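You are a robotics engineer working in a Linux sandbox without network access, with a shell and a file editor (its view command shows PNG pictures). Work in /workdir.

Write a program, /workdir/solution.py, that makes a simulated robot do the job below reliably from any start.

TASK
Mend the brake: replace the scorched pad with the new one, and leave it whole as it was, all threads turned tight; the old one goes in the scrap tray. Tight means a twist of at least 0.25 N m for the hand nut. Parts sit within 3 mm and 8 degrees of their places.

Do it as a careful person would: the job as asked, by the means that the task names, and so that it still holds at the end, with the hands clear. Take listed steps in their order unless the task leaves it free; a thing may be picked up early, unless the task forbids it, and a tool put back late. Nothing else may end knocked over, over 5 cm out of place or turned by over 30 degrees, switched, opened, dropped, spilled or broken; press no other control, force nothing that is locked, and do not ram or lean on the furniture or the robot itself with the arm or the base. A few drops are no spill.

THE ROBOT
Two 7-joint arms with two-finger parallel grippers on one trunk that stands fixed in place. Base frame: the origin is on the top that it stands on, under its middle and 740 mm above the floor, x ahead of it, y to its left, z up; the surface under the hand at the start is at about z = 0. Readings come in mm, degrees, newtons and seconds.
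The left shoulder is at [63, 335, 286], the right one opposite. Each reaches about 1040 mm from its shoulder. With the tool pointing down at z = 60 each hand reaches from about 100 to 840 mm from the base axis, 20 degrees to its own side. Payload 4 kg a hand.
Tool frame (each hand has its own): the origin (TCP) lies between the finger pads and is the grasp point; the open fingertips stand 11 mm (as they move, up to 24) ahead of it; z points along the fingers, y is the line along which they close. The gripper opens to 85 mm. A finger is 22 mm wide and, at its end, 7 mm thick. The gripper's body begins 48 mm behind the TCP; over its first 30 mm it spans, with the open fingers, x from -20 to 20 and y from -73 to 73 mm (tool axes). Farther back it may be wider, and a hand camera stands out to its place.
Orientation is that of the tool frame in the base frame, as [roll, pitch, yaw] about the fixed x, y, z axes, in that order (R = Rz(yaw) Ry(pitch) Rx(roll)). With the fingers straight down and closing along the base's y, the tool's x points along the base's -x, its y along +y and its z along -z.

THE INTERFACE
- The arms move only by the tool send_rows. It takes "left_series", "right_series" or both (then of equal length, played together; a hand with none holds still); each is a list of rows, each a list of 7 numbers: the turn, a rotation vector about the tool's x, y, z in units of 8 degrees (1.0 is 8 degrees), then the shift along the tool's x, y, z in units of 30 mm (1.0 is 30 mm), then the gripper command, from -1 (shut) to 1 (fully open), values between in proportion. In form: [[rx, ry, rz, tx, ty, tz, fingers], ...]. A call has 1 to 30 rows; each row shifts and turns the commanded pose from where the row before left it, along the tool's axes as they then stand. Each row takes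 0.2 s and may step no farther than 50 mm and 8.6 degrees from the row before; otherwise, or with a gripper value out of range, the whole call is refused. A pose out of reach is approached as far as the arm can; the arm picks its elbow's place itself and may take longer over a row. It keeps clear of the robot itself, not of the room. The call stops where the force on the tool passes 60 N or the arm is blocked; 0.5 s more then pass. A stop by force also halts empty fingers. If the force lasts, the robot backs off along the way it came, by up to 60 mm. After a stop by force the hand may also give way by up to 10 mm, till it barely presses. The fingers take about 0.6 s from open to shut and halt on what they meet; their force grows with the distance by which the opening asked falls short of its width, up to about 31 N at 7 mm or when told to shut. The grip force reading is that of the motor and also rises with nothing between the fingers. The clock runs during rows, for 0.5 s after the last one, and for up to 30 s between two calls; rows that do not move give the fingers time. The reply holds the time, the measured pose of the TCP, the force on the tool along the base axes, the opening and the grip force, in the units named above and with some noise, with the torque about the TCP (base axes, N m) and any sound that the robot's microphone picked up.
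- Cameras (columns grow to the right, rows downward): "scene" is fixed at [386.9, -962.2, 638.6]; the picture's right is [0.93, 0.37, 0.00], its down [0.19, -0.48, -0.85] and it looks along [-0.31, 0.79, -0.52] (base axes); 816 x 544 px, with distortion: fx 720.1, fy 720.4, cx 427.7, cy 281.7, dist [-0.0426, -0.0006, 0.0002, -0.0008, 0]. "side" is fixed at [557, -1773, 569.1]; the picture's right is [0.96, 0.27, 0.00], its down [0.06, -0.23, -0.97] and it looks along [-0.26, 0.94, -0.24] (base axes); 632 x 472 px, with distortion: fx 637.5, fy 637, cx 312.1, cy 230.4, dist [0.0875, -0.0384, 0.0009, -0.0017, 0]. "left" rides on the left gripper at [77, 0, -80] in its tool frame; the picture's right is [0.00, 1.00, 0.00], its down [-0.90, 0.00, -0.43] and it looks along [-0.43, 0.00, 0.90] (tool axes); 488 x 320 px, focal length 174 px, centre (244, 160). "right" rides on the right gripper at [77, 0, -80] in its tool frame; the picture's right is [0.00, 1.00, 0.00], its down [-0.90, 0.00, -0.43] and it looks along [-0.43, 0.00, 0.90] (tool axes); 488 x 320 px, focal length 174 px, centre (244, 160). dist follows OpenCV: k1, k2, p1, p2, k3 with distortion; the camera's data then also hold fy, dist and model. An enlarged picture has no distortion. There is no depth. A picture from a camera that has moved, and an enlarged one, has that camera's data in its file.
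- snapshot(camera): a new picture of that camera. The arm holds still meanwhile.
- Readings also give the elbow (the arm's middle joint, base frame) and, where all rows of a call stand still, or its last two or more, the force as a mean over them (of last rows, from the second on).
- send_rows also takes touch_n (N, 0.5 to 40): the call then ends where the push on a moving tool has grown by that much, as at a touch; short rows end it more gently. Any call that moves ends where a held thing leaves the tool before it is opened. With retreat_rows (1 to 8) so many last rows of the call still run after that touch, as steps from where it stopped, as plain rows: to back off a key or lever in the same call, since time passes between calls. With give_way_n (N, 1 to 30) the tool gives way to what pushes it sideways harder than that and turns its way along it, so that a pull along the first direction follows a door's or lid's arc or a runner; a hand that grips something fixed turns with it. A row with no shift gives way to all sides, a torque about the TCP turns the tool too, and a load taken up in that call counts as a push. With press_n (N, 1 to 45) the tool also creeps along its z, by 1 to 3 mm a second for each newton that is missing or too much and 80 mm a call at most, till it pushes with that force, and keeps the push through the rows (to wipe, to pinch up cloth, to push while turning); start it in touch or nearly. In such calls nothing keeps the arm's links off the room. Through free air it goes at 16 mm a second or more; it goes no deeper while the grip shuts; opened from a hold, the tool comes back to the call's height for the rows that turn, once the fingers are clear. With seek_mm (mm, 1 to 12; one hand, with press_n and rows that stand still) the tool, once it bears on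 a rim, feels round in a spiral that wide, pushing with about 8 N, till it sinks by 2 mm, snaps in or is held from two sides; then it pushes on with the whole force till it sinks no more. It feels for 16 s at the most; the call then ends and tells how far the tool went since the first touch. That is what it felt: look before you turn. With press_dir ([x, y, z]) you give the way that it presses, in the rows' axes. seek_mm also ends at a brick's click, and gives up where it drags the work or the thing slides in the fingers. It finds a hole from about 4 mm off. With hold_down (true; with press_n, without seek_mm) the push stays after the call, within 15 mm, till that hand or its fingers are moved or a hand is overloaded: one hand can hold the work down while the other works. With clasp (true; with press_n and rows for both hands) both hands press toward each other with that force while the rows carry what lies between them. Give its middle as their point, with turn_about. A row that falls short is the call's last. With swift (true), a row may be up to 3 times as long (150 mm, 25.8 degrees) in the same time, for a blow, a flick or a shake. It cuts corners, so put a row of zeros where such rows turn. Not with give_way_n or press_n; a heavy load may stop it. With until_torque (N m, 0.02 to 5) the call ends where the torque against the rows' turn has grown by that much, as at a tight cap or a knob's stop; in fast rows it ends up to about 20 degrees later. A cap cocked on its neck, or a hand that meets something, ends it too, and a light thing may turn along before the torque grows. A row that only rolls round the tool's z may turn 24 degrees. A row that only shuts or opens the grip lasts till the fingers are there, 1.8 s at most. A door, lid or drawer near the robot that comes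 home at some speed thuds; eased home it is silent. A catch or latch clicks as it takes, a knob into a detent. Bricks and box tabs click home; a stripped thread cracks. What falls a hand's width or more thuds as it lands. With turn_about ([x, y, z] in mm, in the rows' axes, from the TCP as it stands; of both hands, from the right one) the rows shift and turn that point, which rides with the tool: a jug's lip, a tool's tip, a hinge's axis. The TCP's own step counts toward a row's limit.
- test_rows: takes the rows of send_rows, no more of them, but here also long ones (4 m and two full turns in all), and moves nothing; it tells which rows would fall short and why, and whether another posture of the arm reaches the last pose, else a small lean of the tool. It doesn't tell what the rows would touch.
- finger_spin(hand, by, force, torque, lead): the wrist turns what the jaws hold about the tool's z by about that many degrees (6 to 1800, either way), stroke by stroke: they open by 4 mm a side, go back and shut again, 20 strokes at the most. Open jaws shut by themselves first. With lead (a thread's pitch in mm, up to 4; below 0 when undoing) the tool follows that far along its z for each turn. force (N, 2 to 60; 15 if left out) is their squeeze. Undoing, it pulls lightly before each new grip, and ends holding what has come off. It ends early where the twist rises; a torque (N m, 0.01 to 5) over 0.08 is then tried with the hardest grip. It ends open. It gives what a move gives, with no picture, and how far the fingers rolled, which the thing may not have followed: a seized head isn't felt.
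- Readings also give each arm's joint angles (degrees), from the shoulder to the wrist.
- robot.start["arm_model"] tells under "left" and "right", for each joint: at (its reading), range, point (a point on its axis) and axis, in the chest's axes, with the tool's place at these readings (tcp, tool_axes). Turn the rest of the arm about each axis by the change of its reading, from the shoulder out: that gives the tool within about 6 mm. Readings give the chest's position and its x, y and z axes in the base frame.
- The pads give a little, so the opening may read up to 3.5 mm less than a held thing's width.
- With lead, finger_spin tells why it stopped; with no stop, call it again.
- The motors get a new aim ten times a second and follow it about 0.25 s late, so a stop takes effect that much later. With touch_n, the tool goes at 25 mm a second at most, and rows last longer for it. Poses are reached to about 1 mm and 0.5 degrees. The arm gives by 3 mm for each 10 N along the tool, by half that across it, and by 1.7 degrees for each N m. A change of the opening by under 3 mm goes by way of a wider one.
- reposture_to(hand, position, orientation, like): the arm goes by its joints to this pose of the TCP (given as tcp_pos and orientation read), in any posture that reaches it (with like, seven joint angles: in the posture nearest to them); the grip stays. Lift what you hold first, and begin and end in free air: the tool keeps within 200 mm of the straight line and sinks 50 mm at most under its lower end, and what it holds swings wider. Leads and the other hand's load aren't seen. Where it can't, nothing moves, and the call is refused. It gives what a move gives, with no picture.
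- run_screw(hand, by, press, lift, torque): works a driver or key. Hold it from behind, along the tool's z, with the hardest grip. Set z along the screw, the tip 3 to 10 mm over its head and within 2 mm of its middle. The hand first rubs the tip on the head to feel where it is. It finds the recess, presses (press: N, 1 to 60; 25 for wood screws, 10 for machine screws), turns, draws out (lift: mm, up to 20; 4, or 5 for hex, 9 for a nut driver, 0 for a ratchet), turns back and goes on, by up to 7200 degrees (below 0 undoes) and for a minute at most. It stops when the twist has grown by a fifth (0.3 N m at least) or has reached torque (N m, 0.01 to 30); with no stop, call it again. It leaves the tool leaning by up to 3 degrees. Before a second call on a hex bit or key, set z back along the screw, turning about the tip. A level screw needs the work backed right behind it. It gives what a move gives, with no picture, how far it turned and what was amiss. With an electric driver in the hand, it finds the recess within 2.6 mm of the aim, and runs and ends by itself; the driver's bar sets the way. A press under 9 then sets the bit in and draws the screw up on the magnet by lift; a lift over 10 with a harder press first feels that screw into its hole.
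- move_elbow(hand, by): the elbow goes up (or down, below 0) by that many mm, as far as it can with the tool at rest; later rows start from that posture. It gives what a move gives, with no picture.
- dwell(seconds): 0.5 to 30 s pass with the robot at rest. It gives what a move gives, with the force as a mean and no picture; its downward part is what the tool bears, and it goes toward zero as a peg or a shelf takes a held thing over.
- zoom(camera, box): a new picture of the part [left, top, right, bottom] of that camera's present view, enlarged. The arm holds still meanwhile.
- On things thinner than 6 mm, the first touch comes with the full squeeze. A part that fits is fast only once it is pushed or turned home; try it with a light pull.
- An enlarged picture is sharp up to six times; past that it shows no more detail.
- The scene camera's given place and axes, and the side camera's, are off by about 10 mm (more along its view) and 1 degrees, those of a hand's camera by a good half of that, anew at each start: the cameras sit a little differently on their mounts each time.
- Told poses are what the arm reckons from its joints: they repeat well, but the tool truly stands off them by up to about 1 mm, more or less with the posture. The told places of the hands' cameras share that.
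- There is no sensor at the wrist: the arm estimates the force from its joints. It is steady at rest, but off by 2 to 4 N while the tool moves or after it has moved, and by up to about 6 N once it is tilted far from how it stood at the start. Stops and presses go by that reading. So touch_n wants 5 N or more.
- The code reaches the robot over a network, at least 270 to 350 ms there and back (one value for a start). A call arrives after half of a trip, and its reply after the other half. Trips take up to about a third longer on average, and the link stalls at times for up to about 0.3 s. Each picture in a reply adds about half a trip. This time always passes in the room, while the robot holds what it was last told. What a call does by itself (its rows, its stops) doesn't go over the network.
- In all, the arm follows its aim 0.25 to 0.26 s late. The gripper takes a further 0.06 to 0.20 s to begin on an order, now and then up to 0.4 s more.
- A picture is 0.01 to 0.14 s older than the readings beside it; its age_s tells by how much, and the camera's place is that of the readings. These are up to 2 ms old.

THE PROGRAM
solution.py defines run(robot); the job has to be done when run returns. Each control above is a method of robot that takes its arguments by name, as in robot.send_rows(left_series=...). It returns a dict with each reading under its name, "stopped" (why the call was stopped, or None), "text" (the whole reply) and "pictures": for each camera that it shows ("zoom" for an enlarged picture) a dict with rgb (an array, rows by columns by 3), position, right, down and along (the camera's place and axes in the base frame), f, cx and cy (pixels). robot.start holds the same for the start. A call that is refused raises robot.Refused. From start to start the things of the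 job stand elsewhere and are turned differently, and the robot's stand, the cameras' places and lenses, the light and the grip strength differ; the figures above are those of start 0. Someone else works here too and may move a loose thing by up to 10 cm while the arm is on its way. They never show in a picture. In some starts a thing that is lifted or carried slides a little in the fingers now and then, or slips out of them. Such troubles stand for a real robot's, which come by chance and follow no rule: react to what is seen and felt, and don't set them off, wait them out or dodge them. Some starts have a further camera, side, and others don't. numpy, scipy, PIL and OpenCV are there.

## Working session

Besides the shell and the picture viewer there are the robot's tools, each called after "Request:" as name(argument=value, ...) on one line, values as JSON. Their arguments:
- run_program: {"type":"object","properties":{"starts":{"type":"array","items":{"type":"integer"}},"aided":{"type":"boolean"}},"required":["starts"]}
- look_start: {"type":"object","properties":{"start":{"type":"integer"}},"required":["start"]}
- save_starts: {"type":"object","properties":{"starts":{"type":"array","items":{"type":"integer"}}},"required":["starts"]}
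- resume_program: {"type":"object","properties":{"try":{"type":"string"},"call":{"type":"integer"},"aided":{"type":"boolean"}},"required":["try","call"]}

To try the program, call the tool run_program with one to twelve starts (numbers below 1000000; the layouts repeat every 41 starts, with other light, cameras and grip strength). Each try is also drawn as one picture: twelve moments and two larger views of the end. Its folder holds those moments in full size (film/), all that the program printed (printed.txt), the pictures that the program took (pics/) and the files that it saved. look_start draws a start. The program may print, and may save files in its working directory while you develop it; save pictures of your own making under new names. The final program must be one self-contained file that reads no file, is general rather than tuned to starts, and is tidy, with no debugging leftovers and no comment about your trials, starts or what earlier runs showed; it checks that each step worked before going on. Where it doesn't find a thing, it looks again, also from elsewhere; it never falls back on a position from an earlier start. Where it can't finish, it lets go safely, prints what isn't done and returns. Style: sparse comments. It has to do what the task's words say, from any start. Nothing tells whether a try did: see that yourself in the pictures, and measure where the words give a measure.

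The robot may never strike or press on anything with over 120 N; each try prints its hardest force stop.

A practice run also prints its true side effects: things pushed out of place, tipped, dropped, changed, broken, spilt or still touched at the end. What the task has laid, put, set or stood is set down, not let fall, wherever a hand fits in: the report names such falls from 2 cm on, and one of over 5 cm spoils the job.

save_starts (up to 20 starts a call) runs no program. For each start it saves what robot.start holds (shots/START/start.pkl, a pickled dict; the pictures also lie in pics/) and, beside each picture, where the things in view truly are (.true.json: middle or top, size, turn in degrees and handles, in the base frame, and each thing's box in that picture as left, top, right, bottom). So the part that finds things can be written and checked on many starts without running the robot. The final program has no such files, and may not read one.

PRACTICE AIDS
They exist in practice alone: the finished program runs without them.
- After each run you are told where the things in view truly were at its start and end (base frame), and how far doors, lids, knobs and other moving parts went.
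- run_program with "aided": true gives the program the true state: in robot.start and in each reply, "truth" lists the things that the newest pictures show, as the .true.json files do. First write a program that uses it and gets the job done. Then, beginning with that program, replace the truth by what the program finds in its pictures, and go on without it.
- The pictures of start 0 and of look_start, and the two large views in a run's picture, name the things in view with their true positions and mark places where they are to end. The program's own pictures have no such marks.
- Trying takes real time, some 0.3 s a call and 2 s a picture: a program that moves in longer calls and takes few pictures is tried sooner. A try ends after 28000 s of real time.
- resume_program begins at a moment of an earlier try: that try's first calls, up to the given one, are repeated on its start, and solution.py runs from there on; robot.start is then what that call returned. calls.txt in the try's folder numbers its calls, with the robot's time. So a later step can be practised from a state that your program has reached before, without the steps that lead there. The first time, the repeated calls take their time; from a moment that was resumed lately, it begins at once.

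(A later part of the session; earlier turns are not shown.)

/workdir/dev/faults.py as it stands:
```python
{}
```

```bash
cd /workdir && ls && wc -l src/*.py && cat build.sh && cat src/a_model.py
```

```text
__pycache__
build.sh
dev
mont.py
pics
runs
shots
solution.py
src
start0
tab.py
  205 src/a_model.py
  417 src/b_vision.py
  153 src/c_room.py
  336 src/d_arm.py
  226 src/e_look.py
  422 src/f_job.py
  147 src/z_dev.py
 1906 total
#!/bin/bash
# build.sh: with the development tail (faults from dev/faults.py); build.sh final: without
cd /workdir
if [ "$1" = final ]; then cat src/[a-y]_*.py > solution.py
else cat src/[a-z]_*.py > solution.py; python - <<'P'
import pickle,numpy as np
F=eval(open('dev/faults.py').read())
F={tuple(int(round(v)) for v in pickle.load(open(f'shots/{s}/start.pkl','rb'))['right_tcp_pos'][:2]):f for s,f in F.items()}
s=open('solution.py').read().replace('__FAULTS__',repr(F)); open('solution.py','w').write(s)
P
fi
python -m py_compile solution.py && wc -l solution.py
"""Replace the scorched pad of the coil feed brake.

Lengths are in mm, angles in degrees. A tool pose is [x, y, z, heading, lean]: the heading is
where the hand's camera stands, the lean is about the closing line and raises that camera.
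"""
import re
from dataclasses import dataclass
from itertools import islice

import cv2
import numpy as np
from scipy import ndimage
from scipy.optimize import least_squares
from scipy.spatial.transform import Rotation

UP = np.array([0.0, 0.0, 1.0])
OPEN, SHUT = 85.0, 0.0


class Trouble(Exception):
    """A step did not work."""


# ---------------------------------------------------------------- geometry

def wrap(angle):
    return (angle + 180.0) % 360.0 - 180.0


def norm(v):
    return np.linalg.norm(v, axis=-1)


def bearing(v):
    return np.degrees(np.arctan2(v[..., 1], v[..., 0]))


def level(angle):
    a = np.radians(angle)
    return np.stack([np.cos(a), np.sin(a), np.zeros_like(a)], -1)


def at(xy, z=0.0):
    return np.array([xy[0], xy[1], z], float)


def turned(angle):
    return np.stack([level(angle), level(angle + 90.0), level(angle) * 0 + UP], -1)


def tipped(tilt, towards):
    return Rotation.from_euler("yz", [tilt, towards], degrees=True).as_matrix()


def rotation(vector):
    return Rotation.from_rotvec(vector, degrees=True).as_matrix()


def tool_axes(heading, lean):
    out, t = level(heading), np.radians(lean)[..., None]
    x = np.cos(t) * out + np.sin(t) * UP
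    z = np.sin(t) * out - np.cos(t) * UP
    return np.stack([x, np.cross(z, x), z], -1)


def raised(pose, by):
    return pose + np.array([0, 0, by, 0, 0])


def grid(*axes):
    return np.stack(np.meshgrid(*axes, indexing="ij"), -1).reshape(-1, len(axes))


def span(half, step):
    n = int(round(half / step))
    return np.arange(-n, n + 1) * float(step)


def square(half, step, heights=(0.0,)):
    return grid(span(half, step), span(half, step), heights)


def circle(radius, z, n):
    return radius * level(np.arange(n) * 360.0 / n) + z * UP


def rectangle(half, z):
    return np.array([(sx * half[0], sy * half[1], z) for sx, sy in ((-1, -1), (1, -1), (1, 1), (-1, 1))])


def outline(corners, n):
    """Points along the sides of a polygon, and the sides' directions."""
    a = np.array(corners, float)
    side = np.roll(a, -1, 0) - a
    points = a[:, None] + np.linspace(0.08, 0.92, n)[None, :, None] * side[:, None]
    return points.reshape(-1, 3), np.repeat(side / norm(side)[:, None], n, 0)


def in_base(points, place):
    """Points of a thing that stands on the bench at [x, y, yaw]."""
    return points @ turned(place[2]).T + at(place)


def in_thing(points, place):
    return (points - at(place)) @ turned(place[2])


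# ---------------------------------------------------------------- the things

@dataclass(frozen=True)
class Part:
    name: str
    colour: str
    half: float         # half its height
    barrels: tuple      # (radius, bottom, top) about its middle, from the lowest up
    bore: float
    width: float        # between the shut fingers
    opening: float      # of the fingers round it
    depth: float        # how far the fingertips reach past its middle
    seat: float         # height of its middle in the brake
    lobes: int = 0

    @property
    def radius(self):
        return max(self.barrels)[0]

    @property
    def reversible(self):
        return len(self.barrels) == 1

    def standoff(self, tilt):
        """Height of its middle over what it rests on."""
        t = np.radians(tilt)
        return self.half * abs(np.cos(t)) + self.radius * abs(np.sin(t))


NUT = Part("hand nut", "black", 9.0, ((14.0, -9, -5), (20.0, -5, 8.5)), 5.3, 41.5, 57.0, 6.5, 102.0, lobes=7)
COLLAR = Part("thrust collar", "brass", 5.0, ((19.6, -4.5, 4.5),), 10.7, 38.5, 54.0, 3.5, 88.0)
SPRING = Part("brake spring", "red", 10.0, ((17.2, -8, 8),), 10.8, 33.5, 50.0, 7.0, 73.0)
PLATE = Part("pressure plate", "steel", 10.5, ((60.0, -10.5, -5.5), (18.3, -5.5, 10.5)), 10.7, 36.5, 53.0, 3.5, 52.5)
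OLD_PAD = Part("scorched pad", "black", 10.0, ((14.0, -9.5, 9.5),), 0.0, 28.0, 39.0, 0.0, 32.0)
NEW_PAD = Part("new pad", "orange", 10.0, ((14.0, -9.5, 9.5),), 0.0, 28.0, 39.0, 0.0, 32.0)
STACK = (PLATE, SPRING, COLLAR, NUT)

BASE_HALF, BASE_TOP = (85.0, 85.0), 10.0
DISC = (68.5, 10.0, 21.5)
SHAFT = ((10.0, 22.0, 89.0), (5.0, 89.0, 107.5))
POCKETS, PAD_TOP = circle(44.0, NEW_PAD.seat, 6), NEW_PAD.seat + NEW_PAD.half
PITCH, THREAD_START = 1.5, 111.0
TRAY_HALF, TRAY_RIM, TRAY_FLOOR = (60.0, 50.0), 30.0, 4.0
LEAFLET_HALF, LEAFLET_FOOT, LEAFLET_RIDGE, LEAFLET_TOP = 210.0, 96.5, 37.5, 265.0
LEAFLET_FACE = np.array([(-LEAFLET_HALF, -LEAFLET_FOOT, 0), (LEAFLET_HALF, -LEAFLET_FOOT, 0),
                         (LEAFLET_HALF, LEAFLET_RIDGE, LEAFLET_TOP), (-LEAFLET_HALF, LEAFLET_RIDGE, LEAFLET_TOP)])
LEAFLET_SOLID = np.vstack([outline(LEAFLET_FACE, 9)[0], LEAFLET_FACE, rectangle((LEAFLET_HALF, LEAFLET_FOOT), 0)])


@dataclass
class Lie:
    """Where a part's middle is, and how far and which way its top is tipped."""
    middle: np.ndarray
    tilt: float = 0.0
    towards: float = 0.0

    @property
    def axes(self):
        return tipped(self.tilt, self.towards)


# ---------------------------------------------------------------- the hand

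UPPER_ARM, FOREARM, WRIST = 421.0, 314.5, 309.6
HAND_CAMERA = np.array([77.0, 0.0, -80.0])
HAND_CAMERA_AXES = np.array([[0, 1, 0], [-0.9027, 0, -0.4304], [-0.4304, 0, 0.9027]]).T


def tip_ahead(opening):
    """How far the fingertips stand ahead of the TCP."""
    return np.sqrt(57.1 ** 2 - (opening / 2 - 5.3) ** 2) - 32.3


def finger_solids(opening):
    """Corners of the convex pieces of the gripper that its own camera sees, in the tool frame."""
    tip, y = tip_ahead(opening), opening / 2
    pieces = [grid([-38, 38], [-42, 42], [-70, -52]), grid([-20, 20], [-42, 42], [-70, -46])]
    for s in (-1, 1):
        pieces += [np.vstack([grid([-11.5, 11.5], [s * y, s * (y + 7.5)], [tip - 42, tip - 5]),
                              grid([-8, 8], [s * y, s * (y + 7.5)], [tip - 1.5])]),
                   grid([-9, 9], [s * (y + 6), s * (y + 14)], [tip - 42, tip - 11]),
                   np.vstack([grid([-15, 15], [s * y, s * (y + 20)], [tip - 37]),
                              grid([-21, 21], [s * 5, s * 78], [-60])])]
    return pieces


def hand_balls(opening):
    """[x, y, z, radius] of balls that fill the wrist, the cameras and the gripper, in the tool frame."""
    tip, y = tip_ahead(opening), opening / 2
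    balls = [(0, 0, z, 39) for z in range(-105, -270, -32)]
    balls += [(0, 0, -WRIST, 55), (0, 0, -66, 20), (82, 0, -92, 19), (85, 0, -112, 19), (55, 0, -100, 14),
              (-44, 0, -92, 13), (-44, 0, -114, 13), (58, 0, -152, 22)]
    for s in (-1, 1):
        balls += [(58, s * 28, -152, 22), (0, s * 25, -64, 21), (0, s * (40 + 0.14 * opening), -62, 21),
                  (0, s * (y + 12), tip - 48, 17), (0, s * (y + 7), tip - 29, 11)]
        for side in (-1, 1):
            balls += [(4 * side, s * (y + 7), tip - 16, 7.5), (6 * side, s * (y + 3.5), tip - 5, 5)]
    return np.array(balls, float)
```

```bash
cd /workdir && cat src/b_vision.py
```

```text
# ---------------------------------------------------------------- pictures

HUES = {"red": (3, 11), "orange": (29, 9), "brass": (44, 9), "blue": (208, 20)}


class View:
    """One picture and the place of its camera."""

    def __init__(self, picture):
        self.rgb = np.asarray(picture["rgb"], np.float32) / 255
        self.eye = np.array(picture["position"], float)
        self.axes = np.array([picture[k] for k in ("right", "down", "along")], float).T
        self.f = np.array([picture["f"], picture.get("fy", picture["f"])], float)
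        self.centre = np.array([picture["cx"], picture["cy"]], float) - 0.5
        self.dist = picture.get("dist")
        self.fixed = True
        self.tone = cv2.GaussianBlur(np.log(self.rgb + 0.06), (0, 0), 0.9)
        self.free = np.ones(self.rgb.shape[:2], np.float32)
        self.grey = self.own_grey()
        self.maps = {}

    def own_grey(self):
        top = self.rgb.max(2)
        dull = (top - self.rgb.min(2) < 0.3 * top) & (top > 0.15) & (self.free > 0)
        return np.median(self.rgb[dull], 0) if dull.sum() > 500 else np.full(3, 0.4)

    def project(self, points):
        d = (points - self.eye) @ self.axes
        xy = d[..., :2] / np.maximum(d[..., 2:], 1.0)
        if self.dist is not None:
            r2 = np.minimum((xy ** 2).sum(-1, keepdims=True), 1.5)
            xy = xy * (1 + self.dist[0] * r2 + self.dist[1] * r2 ** 2)
        return np.clip(xy * self.f + self.centre, -9e3, 9e3)

    def scale(self, point):
        return self.f[0] / max((point - self.eye) @ self.axes[:, 2], 30.0)

    def hide(self, solid):
        solid = solid[(solid - self.eye) @ self.axes[:, 2] > 10]
        if len(solid) > 2:
            cv2.fillConvexPoly(self.free, cv2.convexHull(np.round(self.project(solid)).astype(np.int32)), 0)

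    @staticmethod
    def read(image, uv):
        flat = uv.reshape(-1, 2).astype(np.float32)
        padded = np.resize(flat, (len(flat) // 1024 + 1, 1024, 2))
        got = cv2.remap(image, padded, None, cv2.INTER_LINEAR)
        return got.reshape(-1, *image.shape[2:])[:len(flat)].reshape(*uv.shape[:-1], *image.shape[2:])

    def tint(self, colour):
        """How much each pixel is of this colour, from 0 to 1."""
        if colour not in self.maps:
            rgb = cv2.GaussianBlur(self.rgb, (0, 0), 0.7) * (self.grey.mean() / self.grey) ** 0.5
            hue, sat, val = cv2.split(cv2.cvtColor(rgb.astype(np.float32), cv2.COLOR_RGB2HSV))
            val = val / self.grey.mean()
            if colour == "black":
                factors = [(0.85 - val) / 0.5, (0.65 - sat) / 0.15]
            elif colour == "steel":
                factors = [(val - 0.35) / 0.2, (0.4 - sat) / 0.1]
            else:
                middle, half = HUES[colour]
                factors = [(half + 4 - abs(wrap(hue - middle))) / 6, (sat - 0.3) / 0.15, (val - 0.1) / 0.1]
            self.maps[colour] = np.clip(factors, 0, 1).prod(0).astype(np.float32)
        return self.maps[colour] * self.free

    def share(self, colour, points):
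        """The share of this colour among the points in sight."""
        uv = self.project(points)
        return self.read(self.tint(colour), uv).mean(-1) / np.maximum(self.read(self.free, uv).mean(-1), 0.4)

    def contour(self, points, tangents, blur):
        """How well edges run through the points, from 0 to 1."""
        key = round(float(blur), 1)
        if key not in self.maps:
            tone = cv2.GaussianBlur(self.tone, (0, 0), key)
            gx, gy = (cv2.Sobel(tone, -1, *d, scale=np.hypot(key, 1.2) / 8) for d in ((1, 0), (0, 1)))
            self.maps[key] = np.dstack([(gx * gx).sum(2), (gx * gy).sum(2), (gy * gy).sum(2)])
        uv = self.project(points)
        t = self.project(points + tangents) - uv
        t /= norm(t)[..., None] + 1e-6
        xx, xy, yy = np.moveaxis(self.read(self.maps[key], uv), -1, 0)
        across = xx * t[..., 1] ** 2 - 2 * xy * t[..., 0] * t[..., 1] + yy * t[..., 0] ** 2
        match = np.maximum(2 * across - xx - yy, 0) / (xx + yy + 1e-6)
        strength = np.sqrt(xx + yy)
        free = self.read(self.free, uv)
        return (match ** 2 * strength / (strength + 0.08) * free).sum(-1) / np.maximum(
            free.sum(-1), 0.6 * free.shape[-1])


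class Body:
    """The edges of a thing made of upright barrels (radius, bottom, top, x, y, lobes), bores and lines."""

    def __init__(self, barrels=(), bores=(), lines=()):
        self.barrels = [(*barrel, 0, 0, 0)[:6] for barrel in barrels]
        points, tangents = [p for p, _ in lines], [t for _, t in lines]
        rims = [(r, z, x, y, lobes) for r, z0, z1, x, y, lobes in self.barrels for z in (z0, z1)]
        for r, z, x, y, lobes in rims + [(r, z, 0, 0, 0) for r, z in bores]:
            n = int(20 + r * 1.6)
            wave = bool(lobes) * np.cos(lobes * np.arange(n) * 2 * np.pi / n)
            ring = circle(1.0, 0.0, n) * (r + wave)[:, None] + [x, y, z]
            along = np.roll(ring, -1, 0) - np.roll(ring, 1, 0)
            points.append(ring)
            tangents.append(along / norm(along)[:, None])
        self.points, self.tangents = np.vstack(points), np.vstack(tangents)

    def in_sight(self, points, eye):
        ray = eye - points
        rise = np.where(abs(ray[:, 2]) < 1e-3, 1e-3, ray[:, 2])
        seen = np.ones(len(points), bool)
        for r, z0, z1, x, y, lobes in self.barrels:
            t0, t1 = np.sort([(z - points[:, 2]) / rise for z in (z0 + 0.3, z1 - 0.3)], 0).clip(0, 1)
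            off = points[:, :2] - [x, y]
            t = np.clip(-(off * ray[:, :2]).sum(1) / ((ray[:, :2] ** 2).sum(1) + 1e-6), t0, t1)
            seen &= (t1 <= t0) | (norm(off + t[:, None] * ray[:, :2]) > r - (1.3 if lobes else 0.2))
        return seen

    def edges(self, view, axes, origin):
        """The edges that the view can see, in the body's own frame."""
        eye = (view.eye - origin) @ axes
        points, tangents = [self.points], [self.tangents]
        for r, z0, z1, x, y, lobes in self.barrels:
            away = np.hypot(eye[0] - x, eye[1] - y)
            if z1 - z0 > 8 and away > 1.5 * r and not lobes:
                for sign in (-1, 1):
                    foot = r * level(bearing(eye[:2] - [x, y]) + sign * np.degrees(np.arccos(r / away)))
                    heights = np.arange(z0 + 2, z1 - 1, 2.0)
                    points.append(foot + [x, y, 0] + heights[:, None] * UP)
                    tangents.append(np.tile(UP, (len(heights), 1)))
        points, tangents = np.vstack(points), np.vstack(tangents)
        seen = self.in_sight(points, eye)
        return points[seen], tangents[seen]


def body_of(part):
    barrels = [(r, z0, z1, 0, 0, part.lobes * (r == part.radius)) for r, z0, z1 in part.barrels]
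    return Body(barrels, [(part.bore, z) for z in (barrels[0][1], barrels[-1][2]) if part.bore])


def finger_edges(opening):
    """The light side faces of the finger pads and the far edges of their inner faces, in the tool frame."""
    tip, lines = tip_ahead(opening), []
    for s in (-1, 1):
        inner, outer = s * (opening / 2 + 1.3), s * (opening / 2 + 6.45)
        lines.append(outline([(11, inner, tip - 5.6), (11, outer, tip - 5.6),
                              (11, outer, tip - 39.6), (11, inner, tip - 39.6)], 10))
        lines.append((grid([-11], [s * (opening / 2 + 0.8)], tip - np.linspace(8, 30, 8)), np.tile(UP, (8, 1))))
    return Body(lines=lines)


WHOLE_BRAKE = Body([DISC] + [(r, z0 + part.seat, z1 + part.seat) for part in STACK for r, z0, z1 in part.barrels],
                   [(NUT.bore, NUT.seat + NUT.half)], [outline(rectangle(BASE_HALF, BASE_TOP - 0.5), 22)])
OPEN_BRAKE = Body([DISC, *SHAFT] + [(NEW_PAD.radius, z - 2, PAD_TOP - 0.5, x, y) for x, y, z in POCKETS])
TRAY = Body(lines=[outline(rectangle(TRAY_HALF, TRAY_RIM), 16)])
LEAFLET = Body(lines=[outline(LEAFLET_FACE, 40)])


# ---------------------------------------------------------------- matching edges

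def search(views, body, turns, origins, step):
    """How well the body's edges show, for each turn and each origin."""
    scores, centre = np.zeros((len(turns), len(origins))), origins.mean(0)
    for view in views:
        blur = np.clip(0.5 * step * view.scale(centre), 0.8, 6)
        for score, axes in zip(scores, turns):
            points, tangents = body.edges(view, axes, centre)
            some = slice(None, None, len(points) // 140 + 1)
            score += view.contour(points[some] @ axes.T + origins[:, None], tangents[some] @ axes.T, blur)
    return scores / len(views)


def best_pose(views, body, turns, origins, step):
    turn, origin = divmod(search(views, body, turns, origins, step).argmax(), len(origins))
    return turns[turn], origins[origin]


def trace(view, body, axes, origin, reach):
    """Pairs the body's edge points with the picture's edges up to `reach` pixels off."""
    points, tangents = body.edges(view, axes, origin)
    uv = view.project(points @ axes.T + origin)
    t = view.project((points + tangents) @ axes.T + origin) - uv
    normal = t[:, ::-1] * [1, -1] / (norm(t)[:, None] + 1e-9)
    steps = span(reach + 1.5, 0.5)
    comb = uv[:, None] + steps[None, :, None] * normal[:, None]
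    keep = view.read(view.free, comb).min(1) > 0.9
    points, uv, normal, comb = points[keep], uv[keep], normal[keep], comb[keep]
    profile = view.read(view.tone, comb)
    slope, steps = norm(profile[:, 4:] - profile[:, :-4]), steps[3:-3]
    a, b, c = slope[:, :-2], slope[:, 1:-1], slope[:, 2:]
    peak = np.where((b >= a) & (b > c), b / (b + 0.15), 0) * np.exp(-(steps / reach) ** 2)
    rows, best = np.arange(len(uv)), peak.argmax(1)
    a, b, c = a[rows, best], b[rows, best], c[rows, best]
    off = steps[best] + np.clip(0.25 * (a - c) / np.minimum(a - 2 * b + c, -1e-6), -0.5, 0.5)
    weight = np.where((peak[rows, best] > 0) & (b > 0.03), b / (b + 0.1), 0)
    return points, uv + off[:, None] * normal, normal, weight


FLAT, TUMBLING = np.array([10, 10, 0, 0, 0, 10]), np.array([10, 10, 10, 20, 20, 20])


def fit(views, body, axes, origin, freedom, reaches=(7, 4, 2.5, 2.5)):
    """Draws a pose onto the edges, within a freedom of shift and turn; gives it and the share of edges met."""
    def pose(x):
        return rotation(x[3:] * freedom[3:]) @ axes, origin + x[:3] * freedom[:3]

    def misfits(x):
        turn, place = pose(x)
        return np.concatenate([((view.project(points @ turn.T + place) - target) * normal).sum(1) * weight
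                               for view, (points, target, normal, weight) in zip(views, traced)] + [0.5 * x])

    x = np.zeros(6)
    for reach in reaches:
        traced = [trace(view, body, *pose(x), reach) for view in views]
        x = least_squares(misfits, x, loss="cauchy", f_scale=reach / 5, max_nfev=20).x
    weights = np.concatenate([pairs[3] for pairs in traced])
    met = abs(misfits(x)[:-6]) < 1.3 * weights
    return (*pose(x), met.sum() / max(len(met), 30 * len(views)))


def align(view, body, near, half, step, yaws):
    """The [x, y, yaw] of a body that stands on the bench, and the share of edges met."""
    pose = best_pose([view], body, turned(yaws), square(half, step) + at(near), step)
    axes, origin, met = fit([view], body, *pose, FLAT)
    return at(origin, bearing(axes[:, 0])), met


class HandCamera:
    """A hand's camera, with its true place in the tool frame."""

    def __init__(self, picture, tcp):
        self.axes, self.eye, self.greys = HAND_CAMERA_AXES, HAND_CAMERA, []
        self.f, self.size = picture["f"], np.array(np.shape(picture["rgb"])[1::-1])
        self.shift = tcp - self.told_tool(View(picture))[1]

    @staticmethod
    def told_tool(view):
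        axes = view.axes @ HAND_CAMERA_AXES.T
        return axes, view.eye - axes @ HAND_CAMERA

    def view(self, picture, opening):
        view = View(picture)
        axes, tcp = self.told_tool(view)
        view.axes, view.eye, view.fixed = axes @ self.axes, tcp + self.shift + axes @ self.eye, False
        for solid in finger_solids(opening):
            view.hide(solid @ axes.T + tcp + self.shift)
        if picture["f"] < 1.01 * self.f or not self.greys:
            self.greys.append(view.own_grey())
        view.grey = np.median(self.greys, 0)
        return view

    def box(self, point, radius):
        """The part of the picture that shows what lies within `radius` of a point in the tool frame."""
        d = (point - self.eye) @ self.axes
        scale = self.f / max(d[2], 30.0)
        half = self.size / 2 * np.clip(2 * radius * scale / self.size[1], 1 / 6, 1)
        middle = np.clip(self.size / 2 + d[:2] * scale, half, self.size - half)
        return [int(v) for v in np.r_[middle - half, middle + half]]

    def calibrate(self, picture, opening):
        """Finds the camera's place from where it sees the fingers."""
        view, body = View(picture), finger_edges(opening)
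        axes, tcp = self.told_tool(view)
        for half, step in ((18, 1.5), (3, 0.6)):
            shifts = square(half, step, span(1.2 * half, 2 * step)) @ view.axes.T
            tcp = best_pose([view], body, [axes], tcp + shifts, step)[1]
        axes, tcp, met = fit([view], body, axes, tcp, np.array([9, 9, 9, 0.3, 0.3, 0.3]), (7, 5, 3, 2.5))
        if met > 0.6:
            self.axes, self.eye = axes.T @ view.axes, axes.T @ (view.eye - tcp)


# ---------------------------------------------------------------- finding things

def patch(radius, z):
    return np.vstack([circle(radius, z, 8), circle(radius / 2, z, 4)])


def core(part):
    """Points inside a part's widest barrel."""
    radius, bottom, top = max(part.barrels)
    return circle((radius + part.bore) / 2, (bottom + top) / 2, 10)


def brake_look(view, spots):
    def share(colour, points):
        return view.share(colour, spots[:, None] + points)
    blue = share("blue", circle(66, 19, 24)) - share("blue", np.vstack([circle(100, 5, 12), circle(25, 47, 6)]))
    stack = sum(share(part.colour, circle(part.radius * 0.8, part.seat, 6)) for part in STACK[1:])
    return np.maximum(blue, 0) * (1 + stack) / 2


def tray_look(view, spots):
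    inside, around = (view.share("red", spots[:, None] + points) for points in (patch(42, 20), circle(92, 20, 12)))
    return np.maximum(inside - around, 0) ** 2


def part_look(part):
    def look(view, spots):
        middles = spots[:, None] + part.half * UP
        if part is PLATE:
            rim = circle(part.radius, part.barrels[0][2], 24)
            return view.contour(middles + rim, np.cross(UP, rim) / part.radius, 1.5) ** 2
        sectors = view.share(part.colour, middles[:, None] + circle(part.radius + 18, 0, 12).reshape(6, 2, 3))
        return np.maximum(view.share(part.colour, middles + core(part)) - np.sort(sectors)[:, -2], 0)
    return look


def vote(views, look, likely=None, count=1):
    """Bench places where the views, each within its own error, agree on a thing; the best first."""
    xs, ys = np.arange(-300.0, 760, 6), span(800, 6)
    spots = grid(xs, ys, [0.0])
    total = np.zeros((len(xs), len(ys)))
    for view in views:
        score = look(view, spots).reshape(total.shape)
        slack, trust, peak = (13, 0.6, 0.05) if view.fixed else (5, 1.0, 0.3)
        total += trust * (ndimage.maximum_filter(score, slack) + peak * score)
    total = ndimage.gaussian_filter(total, 0.8).ravel() * (likely(spots) if likely else 1)
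    found = []
    while len(found) < count and total.max() > 0.12:
        found.append(spots[total.argmax()])
        total[norm(spots - found[-1]) < 70] = 0
    return found


def find_leaflet(views, brake):
    """The leaflet's [x, y, yaw], by the step from its white face to what lies round it."""
    rim, along = outline(LEAFLET_FACE, 7)
    normal = np.cross(LEAFLET_FACE[1] - LEAFLET_FACE[0], LEAFLET_FACE[3] - LEAFLET_FACE[0])
    inward = np.cross(normal / norm(normal), along)

    def score(places, margin, some):
        turn = turned(places[:, 2]).transpose(0, 2, 1)
        origin = (places * [1, 1, 0])[:, None]
        total = np.zeros(len(places))
        for view in some:
            pale = np.log(cv2.GaussianBlur(cv2.dilate(view.rgb.min(2), np.ones((3, 3))), (0, 0), 1) + 0.06)
            white = np.percentile(pale, 97)
            inner, outer = (view.project((rim + s * margin * inward) @ turn + origin) for s in (1, -1))
            seen = view.read(view.free, inner) * view.read(view.free, outer)
            face = view.read(pale, inner)
            step = np.clip(face - view.read(pale, outer), -0.15, 0.4)
            total += (seen * np.where(step > 0, step * np.clip((face - white + 0.5) / 0.3, 0, 1), step)).mean(1)
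        return total

    places = square(480, 24, np.arange(0.0, 360, 7.5))
    facing = (places * level(places[:, 2] + 90)).sum(1) > 130
    places = places[facing] + at(brake)
    coarse = np.concatenate([score(some, 26, views) for some in np.array_split(places, 8)])
    places = (places[np.argsort(-coarse)[:25], None] + square(16, 8, span(4, 2))).reshape(-1, 3)
    places = places[score(places, 14, views).argmax()] + square(28, 4, span(4, 1))
    close = [view for view in views if not view.fixed]
    best = places[(score(places, 7, close) + 0.3 * score(places, 12, views)).argmax()]
    axes, origin, _ = fit(close, LEAFLET, turned(best[2]), at(best), np.array([5, 5, 0, 0, 0, 2]), (3, 2))
    return at(origin, bearing(axes[:, 0]))


def bench_reach(views, brake, side, known):
    """How far the bench is seen to go on from the brake, to one side, beyond the points known to be on it."""
    out, across = level(brake[2] + side), level(brake[2] + side + 90)
    known = known - at(brake)
    offsets = np.arange((known @ out).max(), (known @ out).max() + 450, 6)
    along = np.linspace(max((known @ across).min(), -350), min((known @ across).max(), 350), 50)
    lines = at(brake) + offsets[:, None, None] * out + along[:, None] * across
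    in_sight, edge = np.zeros((2, len(offsets)), bool)
    for view in views:
        inner, outer = (view.project(lines + s * out) for s in (-10, 10))
        seen = view.read(view.free, inner) * view.read(view.free, outer) > 0.99
        steps = view.read(view.tone, inner) - view.read(view.tone, outer)
        for i in np.flatnonzero(seen.sum(1) >= 20):
            in_sight[i] = True
            edge[i] |= norm(np.median(steps[i, seen[i]], 0)) > 0.2
    return offsets[np.argmax(np.r_[(edge | ~in_sight)[:-1], True])]


def measure(views, part, turns, middles, step, freedom, starts):
    """The pose among these, made exact, at which the views show the part; None if they don't."""
    body, found = body_of(part), []

    def colour(axes, places):
        return np.mean([view.share(part.colour, places[..., None, :] + core(part) @ axes.T) for view in views], 0)

    scores = search(views, body, turns, middles, step) * [0.2 + colour(axes, middles) for axes in turns]
    spins = turned(np.arange(max(part.lobes, 1)) * 360.0 / max(part.lobes, 1) ** 2)
    for turn in np.argsort(-scores.max(1))[:starts]:
        axes, middle, _ = fit(views, body, turns[turn], middles[scores[turn].argmax()], freedom, (7, 4))
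        axes, middle = best_pose(views, body, axes @ spins, middle + square(1, 1), 1)
        axes, middle, met = fit(views, body, axes, middle, freedom, (4, 2.5, 2.5))
        found.append((met * min(colour(axes, middle) / 0.5, 1), axes, middle))
    merit, axes, middle = max(found, key=lambda entry: entry[0])
    return (axes, middle) if merit > 0.5 else None


def measure_shifted(view, part, lie, half):
    """The lie of a part that has at most been shifted by `half`; None if it is not there."""
    step = np.clip(half / 10, 2.0, 4.0)
    pose = measure([view], part, [lie.axes], square(half, step) + lie.middle, step, FLAT, 1)
    return pose and Lie(pose[1], lie.tilt, lie.towards)


def measure_tumbled(views, part, middles):
    """The lie of a part that may have any tilt; None if it is not at these middles."""
    steepest = 20 if part is PLATE else 90 if part.reversible else 180
    turns = [tipped(tilt, towards) for tilt in np.linspace(0, steepest, max(steepest // 22, 2) + 1)
             for towards in np.linspace(0, 360, int(1 + 16 * np.sin(np.radians(tilt)) ** 0.7), endpoint=False)]
    if part is not PLATE:
        ball = np.vstack([core(part), core(part)[:, ::-1]]) * 0.8
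        filled = np.min([view.share(part.colour, middles[:, None] + ball) for view in views], 0)
        middles = middles[np.argsort(-filled)[:900]]
    pose = measure(views, part, turns, middles, 4.0, TUMBLING, 6)
    if pose is None:
        return None
    axis, middle = pose[0][:, 2], pose[1]
    axis = -axis if part.reversible and axis[2] < 0 else axis
    tilt = np.degrees(np.arccos(np.clip(axis[2], -1, 1)))
    if tilt > (4 if part is PLATE else 8):
        return Lie(middle, tilt, bearing(axis))
    return Lie(at(middle, part.half) if middle[2] < part.half + 3 else middle)
```

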